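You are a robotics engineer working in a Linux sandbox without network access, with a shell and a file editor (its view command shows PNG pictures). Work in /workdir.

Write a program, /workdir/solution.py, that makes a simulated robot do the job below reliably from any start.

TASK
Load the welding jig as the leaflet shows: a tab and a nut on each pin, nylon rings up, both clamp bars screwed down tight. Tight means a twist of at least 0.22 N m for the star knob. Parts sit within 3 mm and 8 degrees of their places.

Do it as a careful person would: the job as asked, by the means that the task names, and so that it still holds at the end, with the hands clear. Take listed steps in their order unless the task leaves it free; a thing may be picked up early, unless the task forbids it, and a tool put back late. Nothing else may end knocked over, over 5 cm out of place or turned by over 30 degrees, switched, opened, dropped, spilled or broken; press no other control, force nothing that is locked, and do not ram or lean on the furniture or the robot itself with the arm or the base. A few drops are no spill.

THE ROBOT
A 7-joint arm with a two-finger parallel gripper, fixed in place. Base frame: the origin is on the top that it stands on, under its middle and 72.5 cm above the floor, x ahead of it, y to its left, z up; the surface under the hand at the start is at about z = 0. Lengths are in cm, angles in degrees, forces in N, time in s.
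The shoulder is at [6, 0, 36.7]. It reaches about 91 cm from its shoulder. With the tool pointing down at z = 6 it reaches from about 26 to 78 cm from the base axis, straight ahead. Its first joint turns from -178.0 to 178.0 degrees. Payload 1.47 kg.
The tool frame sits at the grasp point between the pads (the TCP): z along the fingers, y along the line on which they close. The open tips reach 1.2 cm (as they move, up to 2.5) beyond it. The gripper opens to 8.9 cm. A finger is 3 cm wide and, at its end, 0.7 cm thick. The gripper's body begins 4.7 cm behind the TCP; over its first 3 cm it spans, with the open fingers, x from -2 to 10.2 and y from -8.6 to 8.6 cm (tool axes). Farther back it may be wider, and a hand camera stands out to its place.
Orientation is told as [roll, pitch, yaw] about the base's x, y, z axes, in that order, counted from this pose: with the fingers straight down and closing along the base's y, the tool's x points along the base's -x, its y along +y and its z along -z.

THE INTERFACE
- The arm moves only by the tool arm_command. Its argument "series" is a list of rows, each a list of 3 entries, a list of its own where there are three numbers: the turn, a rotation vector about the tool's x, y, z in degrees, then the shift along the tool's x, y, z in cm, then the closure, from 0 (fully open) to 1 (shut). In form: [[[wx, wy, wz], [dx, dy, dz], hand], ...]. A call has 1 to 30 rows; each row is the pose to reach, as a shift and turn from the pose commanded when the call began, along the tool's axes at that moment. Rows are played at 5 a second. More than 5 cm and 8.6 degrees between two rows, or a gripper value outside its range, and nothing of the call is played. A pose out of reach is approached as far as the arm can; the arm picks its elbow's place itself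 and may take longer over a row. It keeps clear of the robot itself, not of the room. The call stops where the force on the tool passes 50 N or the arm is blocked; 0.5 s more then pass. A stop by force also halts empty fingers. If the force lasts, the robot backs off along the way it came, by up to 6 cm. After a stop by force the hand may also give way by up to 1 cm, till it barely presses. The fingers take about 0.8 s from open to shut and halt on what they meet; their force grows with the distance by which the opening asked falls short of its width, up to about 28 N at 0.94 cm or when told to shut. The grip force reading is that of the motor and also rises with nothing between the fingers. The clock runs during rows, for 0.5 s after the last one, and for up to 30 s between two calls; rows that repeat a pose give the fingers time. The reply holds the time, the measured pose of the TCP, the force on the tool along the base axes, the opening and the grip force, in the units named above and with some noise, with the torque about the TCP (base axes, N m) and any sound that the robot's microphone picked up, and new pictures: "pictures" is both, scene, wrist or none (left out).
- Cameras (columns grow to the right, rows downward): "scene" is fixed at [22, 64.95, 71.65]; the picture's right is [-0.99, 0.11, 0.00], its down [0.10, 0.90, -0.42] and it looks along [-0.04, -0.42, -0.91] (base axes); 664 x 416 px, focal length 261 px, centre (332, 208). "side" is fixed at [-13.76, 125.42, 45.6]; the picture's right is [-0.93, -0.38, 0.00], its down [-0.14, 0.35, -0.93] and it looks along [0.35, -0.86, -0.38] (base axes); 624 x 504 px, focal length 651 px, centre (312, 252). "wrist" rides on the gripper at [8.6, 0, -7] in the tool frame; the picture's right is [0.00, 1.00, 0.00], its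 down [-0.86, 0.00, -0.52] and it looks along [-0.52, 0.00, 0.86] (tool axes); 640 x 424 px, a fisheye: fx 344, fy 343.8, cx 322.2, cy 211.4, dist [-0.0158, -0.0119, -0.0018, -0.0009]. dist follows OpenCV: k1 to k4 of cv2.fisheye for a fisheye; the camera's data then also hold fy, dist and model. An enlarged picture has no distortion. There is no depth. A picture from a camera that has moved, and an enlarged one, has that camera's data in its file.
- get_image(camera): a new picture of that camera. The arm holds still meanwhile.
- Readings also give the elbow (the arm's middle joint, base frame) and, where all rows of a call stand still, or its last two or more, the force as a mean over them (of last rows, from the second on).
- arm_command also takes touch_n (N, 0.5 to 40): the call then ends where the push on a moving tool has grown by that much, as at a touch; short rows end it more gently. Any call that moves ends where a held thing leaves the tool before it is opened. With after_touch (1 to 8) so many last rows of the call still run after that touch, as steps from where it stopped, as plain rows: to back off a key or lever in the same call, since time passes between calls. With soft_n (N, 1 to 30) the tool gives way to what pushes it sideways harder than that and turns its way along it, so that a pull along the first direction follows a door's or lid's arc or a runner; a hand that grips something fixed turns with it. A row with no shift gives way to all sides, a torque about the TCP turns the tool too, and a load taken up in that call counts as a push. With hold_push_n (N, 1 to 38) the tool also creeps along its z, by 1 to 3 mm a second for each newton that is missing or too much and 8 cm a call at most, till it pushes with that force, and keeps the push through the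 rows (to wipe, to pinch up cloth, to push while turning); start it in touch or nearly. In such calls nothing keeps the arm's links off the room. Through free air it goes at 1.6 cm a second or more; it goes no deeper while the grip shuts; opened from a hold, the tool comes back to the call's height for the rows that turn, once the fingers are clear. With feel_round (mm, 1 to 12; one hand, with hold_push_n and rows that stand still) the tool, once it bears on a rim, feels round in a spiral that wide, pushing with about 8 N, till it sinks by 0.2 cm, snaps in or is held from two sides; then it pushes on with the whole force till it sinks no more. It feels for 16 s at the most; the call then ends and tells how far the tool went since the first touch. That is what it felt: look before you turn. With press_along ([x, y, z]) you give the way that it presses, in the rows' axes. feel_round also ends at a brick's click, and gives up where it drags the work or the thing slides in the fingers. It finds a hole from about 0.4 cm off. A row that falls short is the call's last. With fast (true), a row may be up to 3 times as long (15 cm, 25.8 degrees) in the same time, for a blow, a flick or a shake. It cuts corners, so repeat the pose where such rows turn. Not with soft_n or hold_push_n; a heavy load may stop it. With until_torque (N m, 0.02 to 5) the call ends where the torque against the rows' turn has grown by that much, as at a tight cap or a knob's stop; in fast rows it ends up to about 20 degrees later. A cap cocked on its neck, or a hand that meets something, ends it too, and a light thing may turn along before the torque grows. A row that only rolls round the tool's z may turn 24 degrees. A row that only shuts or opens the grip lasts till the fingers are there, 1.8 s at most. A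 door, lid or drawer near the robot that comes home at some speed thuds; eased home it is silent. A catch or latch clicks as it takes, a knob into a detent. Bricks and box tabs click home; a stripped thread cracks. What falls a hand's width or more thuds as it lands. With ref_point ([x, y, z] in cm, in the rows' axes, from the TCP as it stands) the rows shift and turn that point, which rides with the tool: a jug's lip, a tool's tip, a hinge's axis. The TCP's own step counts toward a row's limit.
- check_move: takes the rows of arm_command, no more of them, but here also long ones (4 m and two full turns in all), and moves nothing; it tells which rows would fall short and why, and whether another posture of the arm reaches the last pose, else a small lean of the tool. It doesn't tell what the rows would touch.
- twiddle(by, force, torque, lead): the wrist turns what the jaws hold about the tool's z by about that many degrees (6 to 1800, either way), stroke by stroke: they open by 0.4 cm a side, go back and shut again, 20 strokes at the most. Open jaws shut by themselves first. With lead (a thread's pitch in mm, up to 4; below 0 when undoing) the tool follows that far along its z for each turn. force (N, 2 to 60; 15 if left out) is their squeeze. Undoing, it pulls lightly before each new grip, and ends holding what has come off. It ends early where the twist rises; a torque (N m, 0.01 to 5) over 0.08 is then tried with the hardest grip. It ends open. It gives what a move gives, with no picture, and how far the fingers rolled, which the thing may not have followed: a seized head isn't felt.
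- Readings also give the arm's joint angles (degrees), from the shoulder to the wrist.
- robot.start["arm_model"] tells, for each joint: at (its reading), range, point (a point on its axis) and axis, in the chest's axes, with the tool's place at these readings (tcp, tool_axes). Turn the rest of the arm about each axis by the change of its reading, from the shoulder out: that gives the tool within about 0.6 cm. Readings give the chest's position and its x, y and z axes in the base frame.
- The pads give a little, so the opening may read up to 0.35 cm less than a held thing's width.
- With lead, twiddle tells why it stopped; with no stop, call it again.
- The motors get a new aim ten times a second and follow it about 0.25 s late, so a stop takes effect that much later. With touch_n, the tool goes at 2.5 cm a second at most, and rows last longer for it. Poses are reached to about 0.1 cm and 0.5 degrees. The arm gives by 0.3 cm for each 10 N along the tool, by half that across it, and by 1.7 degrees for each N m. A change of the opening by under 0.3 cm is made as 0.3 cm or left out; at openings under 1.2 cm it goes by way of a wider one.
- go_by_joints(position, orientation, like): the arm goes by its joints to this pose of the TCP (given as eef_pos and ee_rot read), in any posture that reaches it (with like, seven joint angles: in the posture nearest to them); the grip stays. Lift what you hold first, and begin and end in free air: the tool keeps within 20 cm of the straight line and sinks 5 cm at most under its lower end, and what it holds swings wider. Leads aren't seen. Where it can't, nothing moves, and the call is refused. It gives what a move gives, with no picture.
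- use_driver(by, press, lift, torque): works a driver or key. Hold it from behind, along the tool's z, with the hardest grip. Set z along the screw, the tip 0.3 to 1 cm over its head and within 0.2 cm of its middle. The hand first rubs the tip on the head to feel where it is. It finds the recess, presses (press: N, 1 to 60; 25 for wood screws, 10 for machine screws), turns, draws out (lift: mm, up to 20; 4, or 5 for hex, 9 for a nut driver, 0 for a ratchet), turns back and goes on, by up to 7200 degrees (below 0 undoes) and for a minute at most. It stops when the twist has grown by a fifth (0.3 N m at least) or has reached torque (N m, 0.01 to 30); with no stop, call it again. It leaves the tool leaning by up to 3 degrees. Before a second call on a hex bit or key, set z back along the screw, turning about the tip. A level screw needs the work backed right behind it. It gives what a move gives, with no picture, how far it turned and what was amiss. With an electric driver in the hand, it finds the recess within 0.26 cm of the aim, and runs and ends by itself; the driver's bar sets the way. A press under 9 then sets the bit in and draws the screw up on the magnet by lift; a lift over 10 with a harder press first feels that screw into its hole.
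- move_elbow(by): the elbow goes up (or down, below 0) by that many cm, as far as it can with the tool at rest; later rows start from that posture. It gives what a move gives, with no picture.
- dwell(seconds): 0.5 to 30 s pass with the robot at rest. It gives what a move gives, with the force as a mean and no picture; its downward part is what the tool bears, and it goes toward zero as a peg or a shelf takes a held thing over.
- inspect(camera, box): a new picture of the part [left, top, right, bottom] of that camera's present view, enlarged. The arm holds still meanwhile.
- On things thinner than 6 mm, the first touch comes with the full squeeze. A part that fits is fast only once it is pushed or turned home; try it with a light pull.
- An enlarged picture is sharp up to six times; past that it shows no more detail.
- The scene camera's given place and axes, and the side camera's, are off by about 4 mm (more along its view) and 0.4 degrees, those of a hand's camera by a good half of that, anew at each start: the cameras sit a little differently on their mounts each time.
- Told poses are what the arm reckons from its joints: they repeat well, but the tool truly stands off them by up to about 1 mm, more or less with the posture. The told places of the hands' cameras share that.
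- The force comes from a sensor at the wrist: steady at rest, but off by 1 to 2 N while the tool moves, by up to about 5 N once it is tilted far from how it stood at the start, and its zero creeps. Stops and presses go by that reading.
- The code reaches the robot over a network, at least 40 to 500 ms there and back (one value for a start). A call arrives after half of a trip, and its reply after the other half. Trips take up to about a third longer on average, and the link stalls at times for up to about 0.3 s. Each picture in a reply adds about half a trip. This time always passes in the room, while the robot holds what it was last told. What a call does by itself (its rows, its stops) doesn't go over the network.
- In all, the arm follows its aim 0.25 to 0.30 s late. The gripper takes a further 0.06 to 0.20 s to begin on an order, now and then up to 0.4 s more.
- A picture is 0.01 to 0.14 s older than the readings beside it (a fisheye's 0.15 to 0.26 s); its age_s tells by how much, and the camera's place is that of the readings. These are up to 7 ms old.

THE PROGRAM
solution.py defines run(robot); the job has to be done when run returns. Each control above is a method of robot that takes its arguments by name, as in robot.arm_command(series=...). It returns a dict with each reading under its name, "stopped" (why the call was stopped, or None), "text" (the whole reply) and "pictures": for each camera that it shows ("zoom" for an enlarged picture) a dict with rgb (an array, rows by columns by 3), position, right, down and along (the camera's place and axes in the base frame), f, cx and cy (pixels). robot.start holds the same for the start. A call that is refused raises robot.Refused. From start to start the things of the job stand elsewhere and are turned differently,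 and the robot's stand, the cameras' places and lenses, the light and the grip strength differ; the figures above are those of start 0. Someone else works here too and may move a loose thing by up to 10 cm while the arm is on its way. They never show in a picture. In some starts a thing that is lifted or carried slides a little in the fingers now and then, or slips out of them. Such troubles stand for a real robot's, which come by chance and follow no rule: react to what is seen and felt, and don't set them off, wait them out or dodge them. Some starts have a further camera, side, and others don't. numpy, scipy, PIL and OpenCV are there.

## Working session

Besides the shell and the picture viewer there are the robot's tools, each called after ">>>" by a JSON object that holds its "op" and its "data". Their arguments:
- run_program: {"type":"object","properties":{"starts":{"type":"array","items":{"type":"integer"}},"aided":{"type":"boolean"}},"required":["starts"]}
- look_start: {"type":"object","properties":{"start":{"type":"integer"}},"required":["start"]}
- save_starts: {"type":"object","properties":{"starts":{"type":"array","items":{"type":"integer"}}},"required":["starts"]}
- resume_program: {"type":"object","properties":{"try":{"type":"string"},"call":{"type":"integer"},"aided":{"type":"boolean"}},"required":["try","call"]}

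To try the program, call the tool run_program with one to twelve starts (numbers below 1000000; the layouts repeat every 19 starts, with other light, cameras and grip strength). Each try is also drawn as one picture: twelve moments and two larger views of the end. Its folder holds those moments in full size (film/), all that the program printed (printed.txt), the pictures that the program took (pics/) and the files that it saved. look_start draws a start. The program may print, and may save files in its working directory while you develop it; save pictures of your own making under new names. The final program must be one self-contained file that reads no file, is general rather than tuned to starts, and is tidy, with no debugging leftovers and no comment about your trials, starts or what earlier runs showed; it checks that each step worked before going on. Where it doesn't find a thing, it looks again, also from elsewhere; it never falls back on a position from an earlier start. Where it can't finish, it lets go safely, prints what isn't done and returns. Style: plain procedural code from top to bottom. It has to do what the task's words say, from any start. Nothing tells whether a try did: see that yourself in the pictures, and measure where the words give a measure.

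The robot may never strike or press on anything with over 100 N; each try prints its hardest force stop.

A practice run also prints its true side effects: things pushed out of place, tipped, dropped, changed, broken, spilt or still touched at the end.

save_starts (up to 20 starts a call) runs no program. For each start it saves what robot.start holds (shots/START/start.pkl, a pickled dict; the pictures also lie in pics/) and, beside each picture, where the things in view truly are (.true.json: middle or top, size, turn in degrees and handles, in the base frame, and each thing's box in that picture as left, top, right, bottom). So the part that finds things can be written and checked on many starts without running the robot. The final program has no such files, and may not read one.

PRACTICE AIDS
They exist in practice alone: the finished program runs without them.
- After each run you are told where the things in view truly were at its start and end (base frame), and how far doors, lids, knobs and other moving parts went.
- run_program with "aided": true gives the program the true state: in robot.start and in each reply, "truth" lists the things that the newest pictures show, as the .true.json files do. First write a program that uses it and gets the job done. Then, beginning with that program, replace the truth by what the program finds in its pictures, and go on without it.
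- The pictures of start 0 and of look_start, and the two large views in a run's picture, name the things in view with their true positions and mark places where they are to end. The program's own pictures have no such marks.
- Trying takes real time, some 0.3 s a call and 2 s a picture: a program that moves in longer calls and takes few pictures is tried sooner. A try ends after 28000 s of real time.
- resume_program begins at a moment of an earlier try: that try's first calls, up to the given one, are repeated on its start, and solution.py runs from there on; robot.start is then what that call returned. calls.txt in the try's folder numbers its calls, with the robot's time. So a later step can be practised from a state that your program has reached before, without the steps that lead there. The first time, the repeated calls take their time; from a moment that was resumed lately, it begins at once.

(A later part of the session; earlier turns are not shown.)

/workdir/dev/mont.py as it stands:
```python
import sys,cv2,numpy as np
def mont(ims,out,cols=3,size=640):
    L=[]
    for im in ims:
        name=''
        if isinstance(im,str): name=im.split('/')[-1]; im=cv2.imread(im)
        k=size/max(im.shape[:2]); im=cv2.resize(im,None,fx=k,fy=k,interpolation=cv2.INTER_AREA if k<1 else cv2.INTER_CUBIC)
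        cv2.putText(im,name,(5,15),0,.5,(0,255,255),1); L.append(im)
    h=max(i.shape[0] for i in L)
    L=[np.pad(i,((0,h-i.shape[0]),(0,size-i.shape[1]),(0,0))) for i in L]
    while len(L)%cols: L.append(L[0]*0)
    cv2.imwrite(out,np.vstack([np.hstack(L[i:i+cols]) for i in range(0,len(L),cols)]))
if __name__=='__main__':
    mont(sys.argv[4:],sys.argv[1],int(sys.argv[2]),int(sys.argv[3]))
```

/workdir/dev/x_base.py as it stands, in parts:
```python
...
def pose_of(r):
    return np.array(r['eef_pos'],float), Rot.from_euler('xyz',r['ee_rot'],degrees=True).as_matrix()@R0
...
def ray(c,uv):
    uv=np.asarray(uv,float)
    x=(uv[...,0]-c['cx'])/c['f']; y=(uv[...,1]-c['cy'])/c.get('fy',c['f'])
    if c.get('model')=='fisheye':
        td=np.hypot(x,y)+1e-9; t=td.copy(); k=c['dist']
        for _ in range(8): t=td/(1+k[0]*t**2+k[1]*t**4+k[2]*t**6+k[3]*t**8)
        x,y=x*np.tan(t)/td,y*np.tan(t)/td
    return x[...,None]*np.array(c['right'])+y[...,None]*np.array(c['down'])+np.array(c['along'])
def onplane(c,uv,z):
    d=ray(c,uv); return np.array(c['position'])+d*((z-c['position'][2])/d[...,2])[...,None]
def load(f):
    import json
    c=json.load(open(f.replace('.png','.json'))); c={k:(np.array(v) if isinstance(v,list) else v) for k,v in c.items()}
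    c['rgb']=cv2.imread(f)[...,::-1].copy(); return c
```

View /workdir/tmp/a.png

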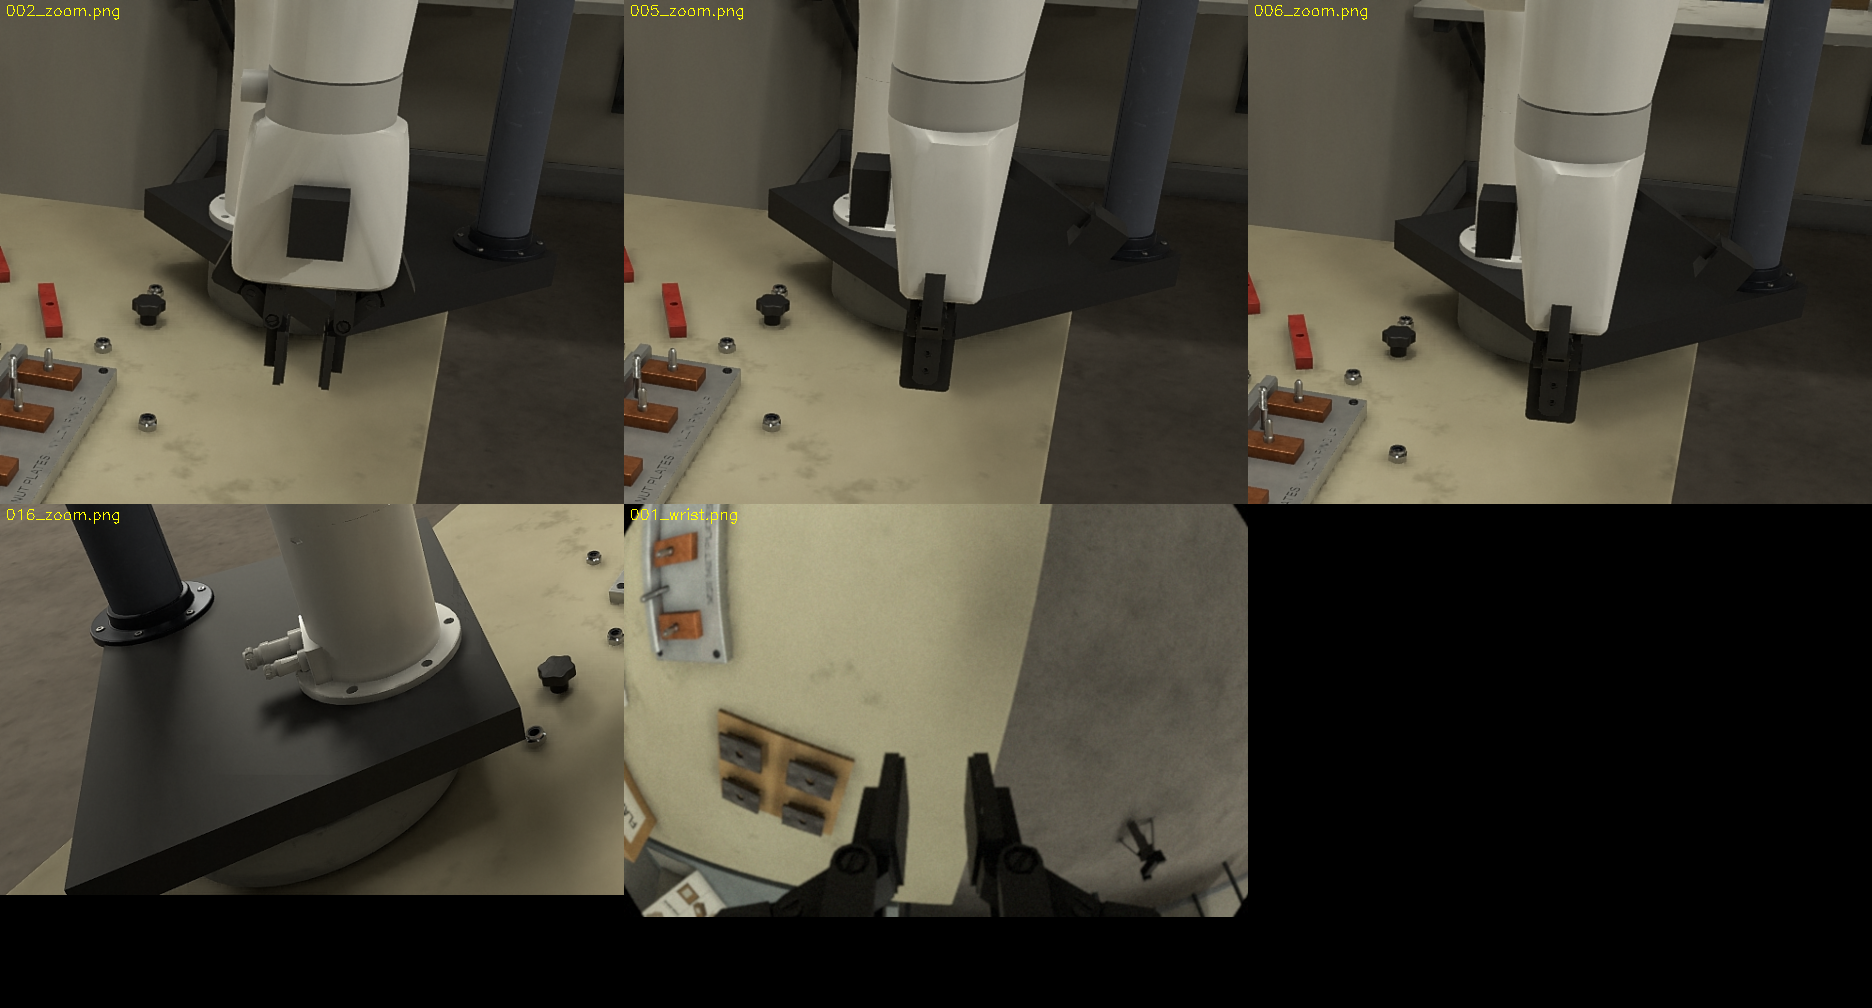

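```bash
cd /workdir; cat > tmp/t.py <<'E'
import sys; sys.path.insert(0,'dev')
from x_base import *
np.set_printoptions(precision=2,suppress=True)
c=load('runs/006_start18/pics/016_zoom.png')
print(onplane(c,[[520,202],[65,386],[107,71]],10), onplane(c,[[524,237]],7))
c=load('runs/006_start18/pics/002_zoom.png')
print(onplane(c,[[144,188],[554,253]],10), onplane(c,[[144,218],[551,286],[335,340]],7))
c=load('shots/0/pics/000_scene.png')
print(onplane(c,[[335,73],[411,67],[437,148],[341,155]],10))
# gripper
def tool(c,uv,p,R,axis,val):
    o=R.T@(c['position']-p); d=ray(c,uv)@R
    return o+d*((val-o[axis])/d[:,axis])[:,None]
c=load('runs/006_start18/pics/002_zoom.png'); p,R=pose_of(dict(eef_pos=[34.99,45.03,21.96],ee_rot=[-0.1,0.2,51.6]))
print('front',tool(c,[[274,384],[283,384],[320,389],[329,389],[264,365],[345,372],[265,320],[352,328],[213,286],[414,292],[232,270],[404,280],[408,125],[248,122]],p,R,0,0.9))
c=load('runs/006_start18/pics/005_zoom.png'); p,R=pose_of(dict(eef_pos=[35.01,44.98,22.01],ee_rot=[0,0.1,-38.4]))
print('side',tool(c,[[276,386],[325,390],[275,295],[357,300],[265,125],[395,130],[226,225],[230,155],[444,243],[452,203],[505,245],[480,262],[400,165]],p,R,1,0))
c=load('runs/006_start18/pics/001_wrist.png'); p,R=pose_of(dict(eef_pos=[34.99,45.03,21.96],ee_rot=[-0.1,0.2,51.6]))
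cv2.imwrite('tmp/a.png',cv2.resize(np.clip(c['rgb'][230:,100:540,::-1].astype(float)**.6*11,0,255).astype(np.uint8),None,fx=3,fy=3,interpolation=cv2.INTER_CUBIC))
print('wrist',tool(c,[[271,257],[286,257],[358,257],[373,257],[248,293],[398,293]],p,R,0,1.5))
print(R.T@(c['position']-p), np.array([c['right'],c['down'],c['along']])@R)
E
python3 tmp/t.py
```

```text
[[ 11.91  -9.66  10.  ]
 [-14.36 -10.25  10.  ]
 [-15.54  29.83  10.  ]] [[ 11.61 -10.06   7.  ]]
[[ 14.06 -12.48  10.  ]
 [-13.3   21.51  10.  ]] [[ 14.67 -11.18   7.  ]
 [-12.64  22.58   7.  ]
 [ 13.81  22.72   7.  ]]
[[ 12.55 -14.19  10.  ]
 [-14.06 -14.4   10.  ]
 [-13.51  20.5   10.  ]
 [ 14.62  20.01  10.  ]]
front [[  0.9   -1.68   3.93]
 [  0.9   -1.1    3.86]
 [  0.9    1.34   3.95]
 [  0.9    1.92   3.88]
 [  0.9   -2.46   2.58]
 [  0.9    2.81   2.49]
 [  0.9   -2.67  -0.72]
 [  0.9    2.88  -0.74]
 [  0.9   -6.18  -2.8 ]
 [  0.9    6.34  -3.62]
 [  0.9   -5.04  -4.03]
 [  0.9    5.63  -4.37]
 [  0.9    4.51 -14.16]
 [  0.9   -4.76 -13.71]]
side [[ -1.49   0.     3.62]
 [  1.69   0.     3.55]
 [ -2.1    0.    -2.92]
 [  2.97   0.    -3.07]
 [ -3.61   0.   -13.82]
 [  3.87   0.   -14.  ]
 [ -5.5    0.    -7.36]
 [ -5.54   0.   -11.85]
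 [  7.61   0.    -7.29]
 [  7.69   0.    -9.84]
 [ 11.1    0.    -7.47]
 [  9.87   0.    -6.26]
 [  4.42   0.   -11.94]]
wrist [[ 1.5  -1.63  1.79]
 [ 1.5  -1.13  1.8 ]
 [ 1.5   1.25  1.79]
 [ 1.5   1.74  1.78]
 [ 1.5  -2.11  0.07]
 [ 1.5   2.29  0.06]]
[ 8.58  0.07 -7.04] [[-0.    1.   -0.  ]
 [-0.86 -0.   -0.52]
 [-0.52 -0.    0.86]]
```

View /workdir/tmp/a.png

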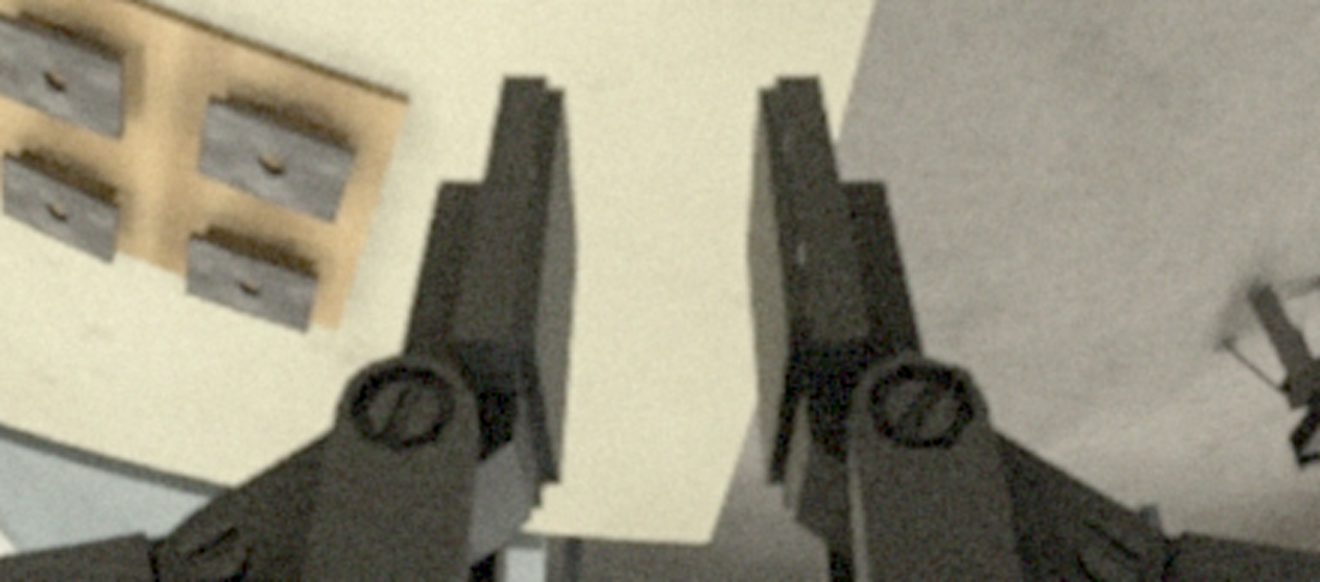

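```bash
cd /workdir; mkdir -p src; cat > src/10_head.py <<'E'
"""Load the welding jig: four tabs, four nuts, two clamp bars, two star knobs.

Lengths are in cm and angles in degrees. A pose is a 4 x 4 matrix in the base
frame. Things are found in pictures of the hand camera, and are located by
fitting the edges of their shapes.
"""
import cv2
import numpy as np
from scipy import ndimage
from scipy.spatial.transform import Rotation

E
cat > src/20_geom.py <<'E'
# ---------------------------------------------------------------- geometry

def pose(position=(0, 0, 0), turn=(0, 0, 0)):
    """Pose from a position and a rotation vector."""
    T = np.eye(4)
    T[:3, :3] = Rotation.from_rotvec(np.array(turn, float), degrees=True).as_matrix()
    T[:3, 3] = position
    return T


def flat(x, y, z=0.0, yaw=0.0):
    return pose((x, y, z), (0, 0, yaw))


def inverse(T):
    return np.linalg.inv(T)


def apply(T, points):
    return np.asarray(points, float) @ T[:3, :3].T + T[:3, 3]


def turn_of(T):
    return Rotation.from_matrix(T[:3, :3]).as_rotvec(degrees=True)


def bearing(vector):
    return np.degrees(np.arctan2(vector[1], vector[0]))


def heading(angle):
    return np.array([np.cos(np.radians(angle)), np.sin(np.radians(angle)), 0.0])


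def wrap(angle):
    return (angle + 180) % 360 - 180


def norm(vector):
    return np.linalg.norm(vector, axis=-1)


def unit(vector):
    return vector / (norm(vector)[..., None] + 1e-12)


def raised(T, height):
    return flat(0, 0, height) @ T


def lean_of(T):
    """Angle between the z axis of a pose and the vertical."""
    return np.degrees(np.arccos(np.clip(T[2, 2], -1, 1)))


def hand_pose(position, azimuth, tilt=0.0):
    """Fingers down with the camera toward azimuth; a tilt swings the tips toward the camera's side."""
    return flat(*position, azimuth) @ pose(turn=(180, 0, 0)) @ pose(turn=(0, tilt, 0))


# ---------------------------------------------------------------- cameras

def make_view(picture):
    """A picture with its camera: pose T (x right, y down, z along) and lens."""
    T = np.eye(4)
    axes = np.column_stack([picture["right"], picture["down"], picture["along"]])
    T[:3, :3] = Rotation.from_matrix(axes).as_matrix()
    T[:3, 3] = picture["position"]
    return {"rgb": picture["rgb"], "T": T, "told": T, "blocks": [],
            "f": np.array([picture["f"], picture.get("fy", picture["f"])]),
            "centre": np.array([picture["cx"], picture["cy"]]) - 0.5,
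            "dist": picture["dist"] if picture.get("model") == "fisheye" else None}


def project(view, points):
    local = (np.asarray(points, float) - view["T"][:3, 3]) @ view["T"][:3, :3]
    xy, z = local[..., :2], local[..., 2:]
    if view["dist"] is None:
        return view["centre"] + view["f"] * xy / np.maximum(z, 1e-3)
    radius = norm(xy)[..., None] + 1e-9
    angle = np.minimum(np.arctan2(radius, z), 1.35)
    angle = angle * (1 + sum(k * angle ** (2 * i + 2) for i, k in enumerate(view["dist"])))
    return view["centre"] + view["f"] * xy * angle / radius


def in_picture(view, pixels, margin=3):
    height, width = view["rgb"].shape[:2]
    inside = ((pixels >= margin) & (pixels <= np.array([width, height]) - 1 - margin)).all(-1)
    if view["dist"] is not None:
        inside &= norm(pixels - view["centre"]) < FISHEYE_RIM
    return inside


def sample(image, pixels):
    """Values of an image at an array of pixel positions."""
    rows = np.asarray(pixels, np.float32).reshape(-1, 2)
    padded = np.resize(rows, (-(-len(rows) // 512), 512, 2))
    values = cv2.remap(image, padded, None, cv2.INTER_LINEAR, borderMode=cv2.BORDER_REPLICATE)
    return values.reshape(-1, *image.shape[2:])[:len(rows)].reshape(*pixels.shape[:-1], *image.shape[2:])


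def pixels_per_cm(view, point):
    return view["f"][0] / norm(point - view["T"][:3, 3])


E
cat > src/30_shapes.py <<'E'
# ---------------------------------------------------------------- shapes
# A shape holds edge points with their tangents, upright round rods (x, y, radius,
# bottom, top), whose outline depends on the view, and convex solids that hide things.

def polygon(radius, corners, x=0.0, y=0.0):
    angles = np.radians(np.arange(corners) * 360 / corners)
    return np.column_stack([x + radius * np.cos(angles), y + radius * np.sin(angles)])


def rectangle(x0, x1, y0, y1):
    return np.array([(x0, y0), (x1, y0), (x1, y1), (x0, y1)], float)


def solid(outline, bottom, top):
    """Planes (normal, offset) of an upright convex prism."""
    along = unit(np.roll(outline, -1, 0) - outline)
    normals = np.column_stack([along[:, 1], -along[:, 0]])
    walls = np.column_stack([normals, np.zeros(len(outline)), (normals * outline).sum(1)])
    return np.vstack([walls, (0, 0, 1, top), (0, 0, -1, -bottom)])


def moved_solid(T, planes):
    normals = planes[:, :3] @ T[:3, :3].T
    return np.column_stack([normals, planes[:, 3] + normals @ T[:3, 3]])


def line(start, end, step):
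    start, end = np.array(start, float), np.array(end, float)
    count = max(1, round(norm(end - start) / step))
    points = start + (np.arange(count)[:, None] + 0.5) / count * (end - start)
    return np.hstack([points, np.tile(unit(end - start), (count, 1))])


def loop(outline, z, step):
    return np.vstack([line((*a, z), (*b, z), step) for a, b in zip(outline, np.roll(outline, -1, 0))])


def circle(radius, z, count, x=0.0, y=0.0):
    return loop(polygon(radius / np.cos(np.pi / count), count, x, y), z, np.inf)


def prism_edges(outline, bottom, top, step):
    uprights = [line((*corner, bottom), (*corner, top), step) for corner in outline]
    return np.vstack([loop(outline, bottom, step), loop(outline, top, step)] + uprights)


def make_shape(edges, solids, rods=()):
    return {"edges": np.vstack(edges), "solids": list(solids), "rods": list(rods)}


def jig_shape():
    plate = rectangle(-PLATE[0], PLATE[0], PLATE[1], PLATE[2])
    fence = rectangle(-FENCE[0], FENCE[0], FENCE[1], FENCE[2])
    edges = [loop(plate, PLATE_TOP, 0.5), line((-FENCE[0], FENCE[2], FENCE_TOP), (FENCE[0], FENCE[2], FENCE_TOP), 1.0)]
    solids = [solid(plate, 0, PLATE_TOP), solid(fence, PLATE_TOP, FENCE_TOP)]
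    rods = []
    for x in (1 - PLATE[0], PLATE[0] - 1):
        edges += [circle(SCREW[0], SCREW[1], 12, x, y) for y in (PLATE[1] + 1, PLATE[2] - 1)]
    for x in PINS:
        pad = rectangle(x - PAD[0], x + PAD[0], -PAD[1], PAD[1])
        edges.append(prism_edges(pad, PLATE_TOP, PAD_TOP, 0.35))
        solids += [solid(pad, PLATE_TOP, PAD_TOP), solid(polygon(0.5, 8, x), PAD_TOP, PIN_TOP)]
        rods.append((x, 0, PIN_RADIUS, PAD_TOP + 0.8, PIN_TOP - 0.5))
    for x in STUDS:
        solids.append(solid(polygon(STUD_RADIUS, 8, x, STUD_Y), PLATE_TOP, STUD_TOP))
        rods.append((x, STUD_Y, STUD_RADIUS, PLATE_TOP + 0.3, STUD_TOP - 0.3))
    return make_shape(edges, solids, rods)


def tab_shape():
    outline = rectangle(-2.9, 2.9, -2.0, 2.0)
    edges = [prism_edges(outline, -0.3, 0.3, 0.2), circle(0.6, 0.3, 24), circle(0.6, -0.3, 24)]
    return make_shape(edges, [solid(outline, -0.3, 0.3)])


def nut_shape():
    hexagon = polygon(0.8 / np.cos(np.pi / 6), 6)
    edges = [prism_edges(hexagon, -0.6, NUT_HEX_TOP, 0.12), circle(0.73, 0.6, 36), circle(0.575, 0.6, 36),
             circle(0.43, 0.6, 16), circle(0.43, -0.6, 24)]
    solids = [solid(hexagon, -0.6, NUT_HEX_TOP), solid(polygon(0.73, 18), 0, 0.6)]
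    return make_shape(edges, solids, [(0, 0, 0.73, 0.35, 0.6)])


def bar_shape():
    outline = rectangle(-5.5, 5.5, -0.9, 0.9)
    edges = [prism_edges(outline, -0.7, 0.7, 0.2), circle(0.47, 0.7, 28), circle(0.47, -0.7, 28)]
    return make_shape(edges, [solid(outline, -0.7, 0.7)])


def knob_shape():
    lobes = np.cos(np.radians(np.arange(72) * 30))[:, None]
    star = polygon(1, 72) * (STAR[0] + STAR[1] * lobes)
    edges = [loop(star, STAR[2], np.inf), loop(star, STAR[3], np.inf), circle(HUB_RADIUS, -1.35, 24)]
    solids = [solid(polygon(STAR[0] + STAR[1], 6), STAR[2], STAR[3]), solid(polygon(HUB_RADIUS, 12), -1.35, 0.3)]
    return make_shape(edges, solids, [(0, 0, HUB_RADIUS, -1.35, STAR[2])])


def finger_reach(width):
    """How far the fingertips stand beyond the TCP at this opening."""
    return -3.0 + np.sqrt(5.5 ** 2 - (width / 2 - 0.9) ** 2)


def finger_solids(tool, width):
    """The fingers and their links, drawn generously, as things that hide the view."""
    tip, inner = finger_reach(width), width / 2 - 0.02
    pieces = [(1.7, inner, inner + 0.9, tip - 5.5, tip + 0.2), (1.5, inner + 0.3, inner + 1.6, tip - 5.5, tip - 1.0),
              (1.8, inner + 0.1, inner + 3.0, tip - 7.0, tip - 3.4), (1.4, inner + 0.1, inner + 6.0, tip - 9.0, tip - 4.6)]
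    return [moved_solid(tool, solid(rectangle(-half, half, *sorted((side * near, side * far))), back, front))
            for half, near, far, back, front in pieces for side in (-1, 1)]


def hidden(points, eye, solids, slack=0.04):
    """Which points lie behind one of the solids, seen from the eye."""
    rays = eye - points
    result = np.zeros(len(points), bool)
    for planes in solids:
        rate = rays @ planes[:, :3].T + 1e-12
        meet = (planes[:, 3] - slack - points @ planes[:, :3].T) / rate
        result |= np.where(rate < 0, meet, 0).max(1).clip(0) < np.where(rate > 0, meet, 1).min(1).clip(None, 1)
    return result


E
cat > src/40_fit.py <<'E'
# ---------------------------------------------------------------- fitting shapes to pictures

def seen_edges(view, shape, T):
    """The edge points (with tangents, in the shape's frame) that the view should show."""
    eye = apply(inverse(T), view["T"][:3, 3])
    edges = [shape["edges"]]
    for x, y, radius, bottom, top in shape["rods"]:
        toward = eye[:2] - (x, y)
        spread = np.degrees(np.arccos(min(1.0, radius / (norm(toward) + 1e-9))))
        for side in (-spread, spread):
            foot = (x, y) + radius * heading(bearing(toward) + side)[:2]
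            edges.append(line((*foot, bottom), (*foot, top), 0.2))
    edges = np.vstack(edges)
    edges = edges[~hidden(edges[:, :3], eye, shape["solids"])]
    points = apply(T, edges[:, :3])
    return edges[in_picture(view, project(view, points)) & ~hidden(points, view["T"][:3, 3], view["blocks"])]


def outline_in(view, edges, T):
    """Pixel positions and pixel normals of edge points."""
    pixels = project(view, apply(T, edges[:, :3]))
    along = unit(project(view, apply(T, edges[:, :3] + 0.01 * edges[:, 3:])) - pixels)
    return pixels, np.column_stack([-along[:, 1], along[:, 0]])


def edge_field(view, blur=0.0):
    """Per pixel, how clear an edge is there (0 to 1), as a vector at twice the angle of its normal."""
    if "gradient" not in view:
        image = cv2.GaussianBlur(np.sqrt(view["rgb"].astype(np.float32) + 6), (0, 0), 1.2)
        gx, gy = cv2.Sobel(image, -1, 1, 0) / 8, cv2.Sobel(image, -1, 0, 1) / 8
        view["gradient"] = np.dstack([(gx * gx - gy * gy).sum(2), 2 * (gx * gy).sum(2)])
        power = (gx * gx + gy * gy).sum(2)
        view["field"] = view["gradient"] / (power + max(6 * np.median(power), 0.003))[..., None]
    return cv2.GaussianBlur(view["field"], (0, 0), blur) if blur else view["field"]


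def doubled(normals):
    return np.stack([normals[..., 0] ** 2 - normals[..., 1] ** 2, 2 * normals[..., 0] * normals[..., 1]], -1)


def match_edges(view, shape, T, reach):
    """For each visible edge point: the picture's edge within reach pixels across it, and how clear it is."""
    edges = seen_edges(view, shape, T)
    if len(edges) < 8:
        return edges[:0], np.zeros((0, 2)), np.zeros((0, 2)), np.zeros(0)
    pixels, normals = outline_in(view, edges, T)
    steps = np.arange(-np.ceil(reach) - 1, np.ceil(reach) + 2)
    across = pixels[:, None] + steps[:, None] * normals[:, None]
    clear = (sample(edge_field(view), across) * doubled(normals)[:, None]).sum(2)
    power = np.sqrt((sample(view["gradient"], across) * doubled(normals)[:, None]).sum(2).clip(0))
    peak = (power[:, 1:-1] >= power[:, :-2]) & (power[:, 1:-1] > power[:, 2:])
    worth = peak * clear[:, 1:-1] * power[:, 1:-1] ** 0.3 * np.exp(-(steps[1:-1] / reach) ** 2)
    row, best = np.arange(len(edges)), worth.argmax(1) + 1
    before, at, after = power[row, best - 1], power[row, best], power[row, best + 1]
    offset = steps[best] + np.clip(0.5 * (before - after) / (before - 2 * at + after - 1e-9), -0.5, 0.5)
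    return edges, pixels + offset[:, None] * normals, normals, clear[row, best].clip(0) * (worth.max(1) > 0)


def solve(misses, weights, values, spread, scale):
    """Robust least squares of misses(values), with values held near zero by their spread."""
    free = np.flatnonzero(spread)
    base = misses(values)
    slope = np.column_stack([(misses(values + 1e-3 * np.eye(len(values))[i]) - base) / 1e-3 for i in free])
    stiffness = 1 / np.asarray(spread, float)[free] ** 2
    step = np.zeros(len(free))
    for _ in range(5):
        trust = weights / (1 + ((base + slope @ step) / scale) ** 2) ** 2 / 4
        step = np.linalg.solve(slope.T @ (trust[:, None] * slope) + np.diag(stiffness),
                               -slope.T @ (trust * base) - stiffness * values[free])
    values = values.copy()
    values[free] += step
    return values


def nudged(T, values, axes):
    """The pose shifted along and turned about the given axes, at its own origin."""
    result = pose(turn=axes @ values[3:]) @ T
    result[:3, 3] = T[:3, 3] + axes @ values[:3]
    return result


def fit(view, shape, start, spread, reach, axes=np.eye(3)):
    """Refine a pose that is right to about reach cm. Returns it with the share of edges that agree."""
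    scale = pixels_per_cm(view, start[:3, 3])
    values = np.zeros(6)
    for share in (1, 0.7, 0.5, 0.35, 0.25, 0.15, 0.1):
        pixels = max(3.0, share * reach * scale)
        edges, found, normals, clear = match_edges(view, shape, nudged(start, values, axes), pixels)
        if not len(edges):
            return start, 0.0

        def misses(v):
            return ((project(view, apply(nudged(start, v, axes), edges[:, :3])) - found) * normals).sum(1)

        values = solve(misses, clear, values, spread, 0.7 * pixels)
    close = np.exp(-(misses(values) / max(1.5, 0.05 * scale)) ** 2)
    return nudged(start, values, axes), float((clear * close).sum() / max(len(edges), 40))


def search(view, shape, starts, shifts, blur, keep=3):
    """The best few of the poses that come from shifting each start by each shift (blur in cm)."""
    field = edge_field(view, max(1.0, blur * pixels_per_cm(view, starts[0][:3, 3])))
    ranked = []
    for T in starts:
        edges = seen_edges(view, shape, T)
        if len(edges) < 8:
            continue
        edges = edges[::-(-len(edges) // 150)]
        normals = outline_in(view, edges, T)[1]
        pixels = project(view, apply(T, edges[:, :3]) + shifts[:, None])
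        score = ((sample(field, pixels) * doubled(normals)).sum(2) * in_picture(view, pixels)).mean(1)
        ranked.append((score.max(), pose(shifts[score.argmax()]) @ T))
    return [T for _, T in sorted(ranked, key=lambda entry: -entry[0])[:keep]]


def grid(first, second, extent, step):
    """Shifts on a square grid spanned by two directions."""
    ticks = np.arange(-round(extent / step), round(extent / step) + 1) * step
    return (ticks[:, None, None] * np.asarray(first) + ticks[:, None] * np.asarray(second)).reshape(-1, 3)


E
cat > src/15_const.py <<'E'
# The jig, in its own frame: x along the row of pins, y toward the fence, z up from the bench.
PINS = (-12.5, -4.5, 4.5, 12.5)
STUDS = (-8.5, 8.5)
STUD_Y, STUD_RADIUS, STUD_TOP = 2.0, 0.39, 6.0
PIN_RADIUS, PIN_TOP = 0.39, 5.0
PAD, PAD_TOP = (1.4, 2.9), 2.8
PLATE, PLATE_TOP = (17.0, -5.5, 5.9), 1.6
FENCE, FENCE_TOP = (15.0, 3.0, 4.2), 3.65
SCREW = (0.5, 1.7)

NUT_HEX_TOP = 0.15
STAR = (1.66, 0.14, 0.25, 1.3)
HUB_RADIUS = 0.9
FISHEYE_RIM = 335


E
cat > dev/lib.py <<'E'
import glob,json,pickle,os,time
for _f in sorted(glob.glob('/workdir/src/*.py')): exec(compile(open(_f).read(),_f,'exec'))
import sys; sys.path.insert(0,'/workdir/dev')
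from mont import mont
np.set_printoptions(precision=2,suppress=True,linewidth=160)
def loadv(f):
    c=json.load(open(f.replace('.png','.json'))); c['rgb']=cv2.imread(f)[...,::-1].copy(); return make_view(c)
def draw(view,shape,T,im=None,col=(0,255,0),k=1,gamma=0.7):
    if im is None:
        im=(255*(view['rgb'][...,::-1]/255.)**gamma).astype(np.uint8).copy()
        if k!=1: im=cv2.resize(im,None,fx=k,fy=k,interpolation=cv2.INTER_CUBIC)
    e=seen_edges(view,shape,T)
    for p in project(view,apply(T,e[:,:3])): cv2.circle(im,tuple(int(x) for x in np.round(((p+.5)*k-.5)*16)),14,col,-1,cv2.LINE_AA,4)
    return im
def tool_of(view):
    c=np.eye(4); c[:3,:3]=Rotation.from_matrix(np.array([[0,1,0],[-.8565,0,-.5162],[-.5162,0,.8565]]).T).as_matrix(); c[:3,3]=(8.57,0,-7.04)
    return view['told']@inverse(c)
def truth(s):
    T={}
    for f in glob.glob(f'/workdir/shots/{s}/pics/*.true.json'):
        for t in json.load(open(f))['things']: T[(t['name'],tuple(t['centre']))]=t
    return list(T.values())
E
cat > tmp/t.py <<'E'
exec(open('dev/lib.py').read())
from scipy.optimize import least_squares
V=[loadv(f'runs/005_start0/pics/{k:03d}_zoom.png') for k in (4,8,14,17,21,24,28,10,30,33)]
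for v in V: v['blocks']=finger_solids(tool_of(v),8.9)
J=flat(24.6,44,0,-90); h=np.r_[.22,.01,.2,.04,-.13,.24]
sh=jig_shape()
# free shape parameters by regenerating the shape
names=['pin1','pin2','studx','STUD_Y','STUD_RADIUS','PIN_RADIUS','padw','padl','PAD_TOP','pl','pf','pb','PLATE_TOP','fb','FENCE_TOP','sr','sz']
par=np.array([4.5,12.5,8.5,2.0,.39,.39,1.4,2.9,2.8,17,-5.5,5.9,1.6,4.2,3.65,.5,1.7])
_line=line
def setpar(p):
    g=globals(); g.update(PINS=(-p[1],-p[0],p[0],p[1]),STUDS=(-p[2],p[2]),STUD_Y=p[3],STUD_RADIUS=p[4],PIN_RADIUS=p[5],PAD=(p[6],p[7]),PAD_TOP=p[8],PLATE=tuple(p[9:12]),PLATE_TOP=p[12],FENCE=(15,3,p[13]),FENCE_TOP=p[14],SCREW=(p[15],p[16]))
    return jig_shape()
def alledges(view,shape,T):
    s=dict(shape,solids=[]); v=dict(view,blocks=[])
    ip=in_picture; globals()['in_picture']=lambda v,p,margin=3:np.ones(len(p),bool)
    e=seen_edges(v,s,T); globals()['in_picture']=ip; return e
x=np.r_[h,0,0,0,0]
for reach in (8,6,4,3,3,3):
    sh=setpar(par); M=[]
    T=flat(*x[6:9],0)@J@flat(0,0,0,x[9])
    for v in V:
        v['T']=v['told']@pose(x[:3],x[3:6])
        e,q,n,c=match_edges(v,sh,T,reach*(1 if v['f'][0]<1000 else 2))
        A=alledges(v,sh,T); idx=[np.abs(A-r).sum(1).argmin() for r in e]
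        D=[]
        for i in range(len(par)):
            p=par.copy(); p[i]+=1e-6; B=alledges(v,setpar(p),T)
            if B.shape!=A.shape: p[i]-=2e-6; B=alledges(v,setpar(p),T); D.append((A-B)[idx,:3]/1e-6)
            else: D.append((B-A)[idx,:3]/1e-6)
        M.append((e,q,n,c,np.array(D)))
    def res(y):
        T=flat(*y[6:9],0)@J@flat(0,0,0,y[9]); r=[]
        for j,(v,(e,q,n,c,D)) in enumerate(zip(V,M)):
            w=dict(v,T=pose(y[27+3*j:30+3*j])@v['told']@pose(y[:3],y[3:6]))
            r.append(((project(w,apply(T,e[:,:3]+np.tensordot(y[10:27],D,1)))-q)*n).sum(1)*c*min(1,700/v['f'][0]))
        return np.r_[np.concatenate(r),y[8]*100,y[10:27]*2,y[27:]*30]
    s=least_squares(res,np.r_[x,np.zeros(17+3*len(V))],loss='cauchy',f_scale=reach/4); x=s.x[:10]; par=par+s.x[10:27]
    print(reach,np.median(np.abs(s.fun)).round(2),x)
print(dict(zip(names,par.round(3).tolist()))); print(s.x[27:].reshape(-1,3).T)
sh=setpar(par); T=flat(*x[6:9],0)@J@flat(0,0,0,x[9])
mont([draw(V[i],sh,T) for i in (1,2,3,6,8,9)],'tmp/a.png')
E
python3 tmp/t.py
```

```text
8 0.32 [ 0.2  -0.02  0.52  0.21 -0.1   0.24 -0.01  0.   -0.    0.09]
6 0.32 [ 0.2  -0.03  0.54  0.23 -0.08  0.22 -0.    0.   -0.    0.12]
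4 0.29 [ 0.19 -0.03  0.54  0.24 -0.04  0.17  0.    0.01 -0.    0.17]
3 0.27 [ 0.18 -0.04  0.54  0.24 -0.01  0.15  0.    0.01  0.    0.21]
3 0.26 [ 0.18 -0.04  0.55  0.24 -0.02  0.15  0.    0.01 -0.    0.2 ]
3 0.26 [ 0.18 -0.04  0.54  0.24 -0.03  0.17  0.    0.01  0.    0.18]
{'pin1': 4.49, 'pin2': 12.452, 'studx': 8.473, 'STUD_Y': 2.047, 'STUD_RADIUS': 0.376, 'PIN_RADIUS': 0.39, 'padw': 1.375, 'padl': 2.862, 'PAD_TOP': 2.64, 'pl': 16.835, 'pf': -5.429, 'pb': 5.875, 'PLATE_TOP': 1.452, 'fb': 4.156, 'FENCE_TOP': 3.567, 'sr': 0.475, 'sz': 1.585}
[[ 0.06 -0.01 -0.01  0.01 -0.02  0.03  0.05 -0.   -0.01 -0.  ]
 [-0.    0.02  0.03 -0.01  0.06 -0.01 -0.   -0.   -0.   -0.  ]
 [-0.03  0.01  0.03  0.04 -0.01 -0.   -0.   -0.03  0.01 -0.01]]
```

View /workdir/tmp/a.png

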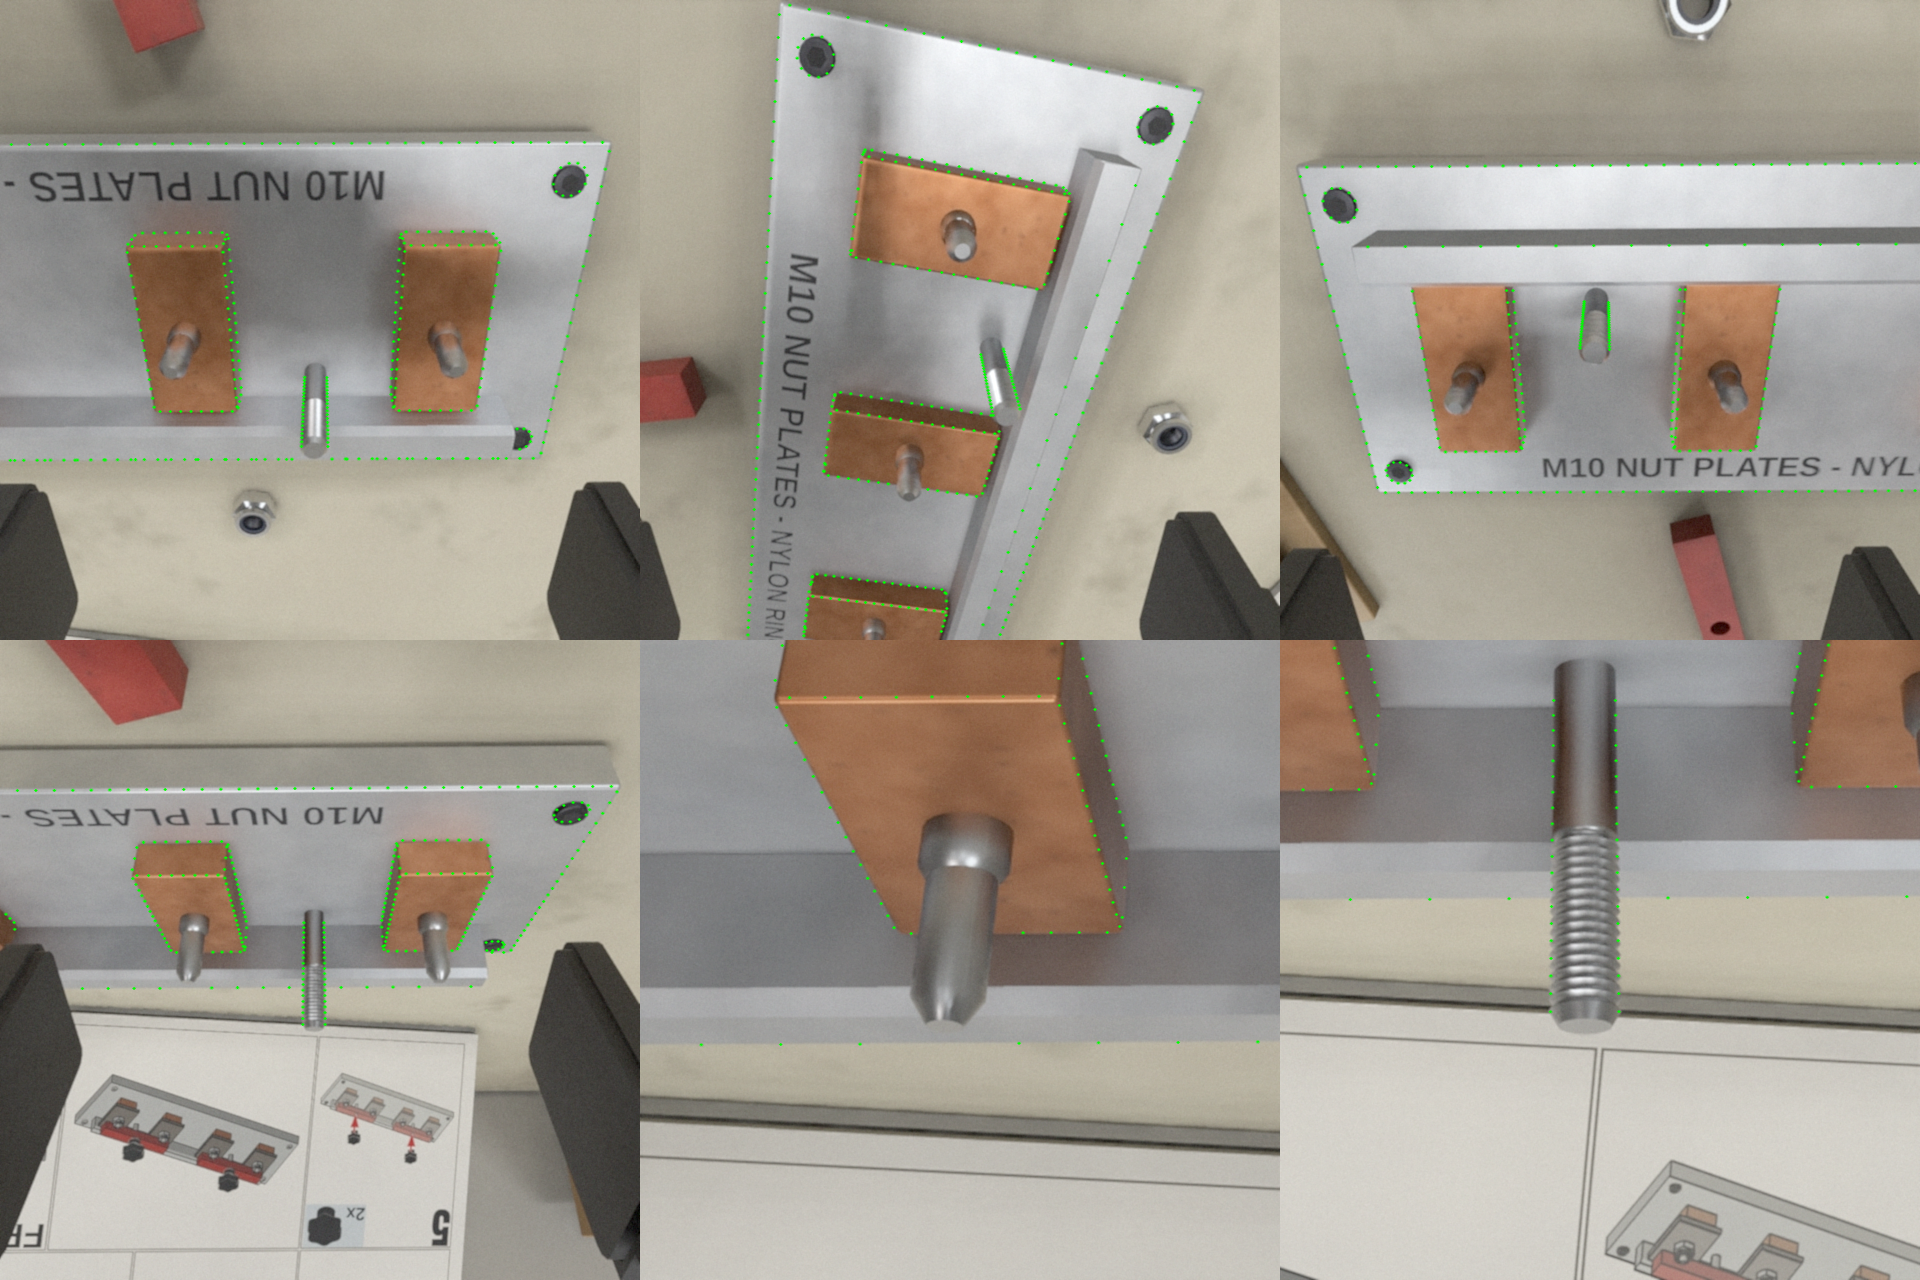

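```bash
cd /workdir; sed -i 's/solid(polygon(0.5, 8, x), PAD_TOP, PIN_TOP)/solid(polygon(PIN_RADIUS, 8, x), PAD_TOP, PIN_TOP)/' src/30_shapes.py
cat > dev/x_exp.py <<'E'
S={}
def log(*a):
    with open('log.txt','a') as f: print(*a,file=f)
def note(r):
    T=np.eye(4); T[:3,:3]=Rotation.from_euler('xyz',r['ee_rot'],degrees=True).as_matrix()@np.diag([-1.,1,-1]); T[:3,3]=r['eef_pos']
    S['r']=r; S['T']=T; return r
def extra(r):
    known=('clock','eef_pos','ee_rot','ft_force','torque','width','gripper_force','joint angles','elbow','chest','joints allow')
    return [l for l in r['text'].split('\n') if not l.startswith(known)]
def show(tag,r):
    log(tag,r['eef_pos'],r['ee_rot'],'F',r['ft_force'],'M',r['torque'],'w',r['width'],r['gripper_force'],'t',r['clock'],r['stopped'] or '',extra(r) or '')
def mv(robot,T,w,step=4.5,hold=1,tag=None,**kw):
    D=inverse(S['T'])@T; d=D[:3,3]; a=turn_of(D)
    n=int(max(1,np.ceil(norm(d)/step),np.ceil(norm(a)/8)))
    rows=[[list(a*k/n),list(d*k/n),1-w/8.92] for k in range(1,n+1)]
    rows+=[rows[-1]]*hold
    r=note(robot.arm_command(series=rows,**kw))
    if tag or r['stopped']: show(tag,r)
    return r
def shot(robot,box,name):
    r=robot.inspect(camera='wrist',box=box)
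    import pickle
    pickle.dump((r['pictures']['zoom'],S['T'],S['r']['width']),open(name+'.pkl','wb'))
def tr(robot,name):
    for t in robot.get_image(camera='side')['truth']:
        if name in t['name']: log('   ',t['name'],t['centre'],t['yaw'],t['tilt'],t['foot_top_z'])
E
cat src/*.py dev/x_exp.py > solution.py; cat >> solution.py <<'E'
def run(robot):
    note(robot.start)
    J=flat(24.6,44,0,-89.85)
    def at(x,y,z,az=-90): return J@hand_pose((x,y,z),az)
    mv(robot,at(0,-10,22),0.3)
    mv(robot,at(0,-10,10),0.3)
    for name,x,y,z in (('table',-12,-10,0),('plate',0,-2,1.6),('pad',-4.5,-2.3,2.8),('fence',0,5.2,3.65),('pin',-4.5,0,5.0),('stud',-8.5,2,6.0)):
        mv(robot,at(x,y,10),0.0)
        mv(robot,at(x,y,z+2.5+0.6),0.0,hold=2)
        mv(robot,at(x,y,z+2.5-0.6),0.0,step=0.05,hold=0,touch_n=2,tag=name)
        show('  dwell',note(robot.dwell(seconds=0.5)))
        mv(robot,at(x,y,10),0.0)
    def pick(x,y,z,az,w,wg,name):
        mv(robot,hand_pose((*S['T'][:2,3],14),bearing(S['T'][:3,0])),w)
        mv(robot,hand_pose((x,y,14),az),w)
        mv(robot,hand_pose((x,y,z+4),az),w); shot(robot,[222,140,422,340],name+'_pre')
        mv(robot,hand_pose((x,y,z),az),w,step=0.5,touch_n=5,tag=name+' down')
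        mv(robot,hand_pose((x,y,z),az),wg,hold=2,tag=name+' shut')
        mv(robot,hand_pose((x,y,12),az),wg,step=2,tag=name+' up')
    def put(x,y,ztop,z,az,wg,w,name,box):
        mv(robot,at(x,y,12,az),wg)
        mv(robot,at(x,y,ztop,az),wg,hold=2,tag=name+' over'); shot(robot,box,name+'_held');  shot(robot,[150,60,500,410],name+'_wide')
        mv(robot,at(x,y,z-0.3,az),wg,step=0.12,hold=0,touch_n=4,tag=name+' in')
        show('  dwell',note(robot.dwell(seconds=0.5)))
        if w is None: return
        mv(robot,S['T'],w,hold=2,tag=name+' open')
        mv(robot,at(x,y,11,az),w,step=2); shot(robot,[222,110,422,310],name+'_after')
    pick(14.3,67.4,2.3+1.7,194,5.5,0,'tab1')
    put(-12.5,0,3.1+1.7+2.6,3.1+1.7,-90,0,5.0,'tab1',[212,180,432,400]); 
    pick(23.2,69.8,2.3+1.7,198,5.5,0,'tab2')
    put(-4.5,0,3.1+1.7+2.6,3.1+1.7,-90,0,5.0,'tab2',[212,180,432,400]); tr(robot,'tab')
    pick(11.3,29.7,2.65,-108+180+60,3.2,0,'nut1')
    put(-12.5,0,3.4+2.65+2.0,3.4+2.65,0,0,2.6,'nut1',[267,230,377,340]); tr(robot,'nut')
    pick(11.3,47.1,2.7,197,3.4,0,'bar1')
    put(-8.5,2.05,3.4+2.7+3.0,3.4+2.7,0,0,2.8,'bar1',[172,110,472,410]); tr(robot,'bar')
    pick(34.5,30.6,3.6,176,5,0,'knob1')
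    put(-8.5,2.05,6+3.6+0.6,6+3.6-1.0,-90,0,None,'knob1',[237,190,407,360]); tr(robot,'knob')
    for i in range(4):
        r=note(robot.twiddle(by=720,force=15,torque=0.3,lead=1.25)); show('twiddle',r); log(r['joint angles']); tr(robot,'knob')
        if 'twist' in r['text']: break
    mv(robot,raised(S['T'],6),6,step=2); shot(robot,[150,60,500,410],'end')
E
```

```text
(no output)
```

>>> {"op": "run_program", "data": {"starts": [0], "aided": true}}

```text
start 0: the program ran to its end; ended at 228 s after 123 calls; force stops 0; side effects: none; picture: runs/007_start0/film.png
truly, at the start (base frame, cm): strap tab middle [12.2, 75.1, 2.3], turned 17.0 degrees; nylon insert nut middle [22.5, -3.3, 0.6], turned -80.0 degrees; strap tab middle [21.1, 77.5, 2.3], turned 12.0 degrees; nylon insert nut middle [31.1, 9.6, 0.6], turned 166.0 degrees; strap tab middle [14.3, 67.4, 2.3], turned 14.0 degrees; nylon insert nut middle [34.2, 49.8, 0.6], turned 24.0 degrees; strap tab middle [23.2, 69.8, 2.3], turned 18.0 degrees; nylon insert nut middle [11.3, 29.7, 0.6], turned -108.0 degrees; clamp bar middle [11.3, 47.1, 0.7], turned -163.0 degrees; clamp bar middle [19.8, 18.7, 0.7], turned 160.0 degrees; star knob middle [31.4, 18.2, 1.4], turned 40.0 degrees; star knob middle [34.5, 30.6, 1.4], turned -124.0 degrees
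truly, at the end (base frame, cm): strap tab middle [12.2, 75.1, 2.3], turned 17.0 degrees; nylon insert nut middle [22.5, -3.3, 0.6], turned -80.0 degrees; strap tab middle [21.1, 77.5, 2.3], turned 12.0 degrees; nylon insert nut middle [31.1, 9.6, 0.6], turned 166.0 degrees; strap tab middle [24.5, 56.5, 3.1], turned 0.0 degrees; nylon insert nut middle [34.2, 49.8, 0.6], turned 24.0 degrees; strap tab middle [24.5, 48.5, 3.1], turned 0.0 degrees; nylon insert nut middle [24.5, 56.5, 4.0], turned 30.0 degrees; clamp bar middle [26.6, 52.5, 4.1], turned -90.0 degrees; clamp bar middle [19.8, 18.7, 0.7], turned 160.0 degrees; star knob middle [31.4, 18.2, 1.4], turned 40.0 degrees; star knob middle [37.9, 37.6, 1.4], turned -123.0 degrees; parts board middle [17.7, 72.5, 1.0], turned -75.0 degrees; leaflet middle [52.3, 40.9, 13.3], turned -101.0 degrees
```

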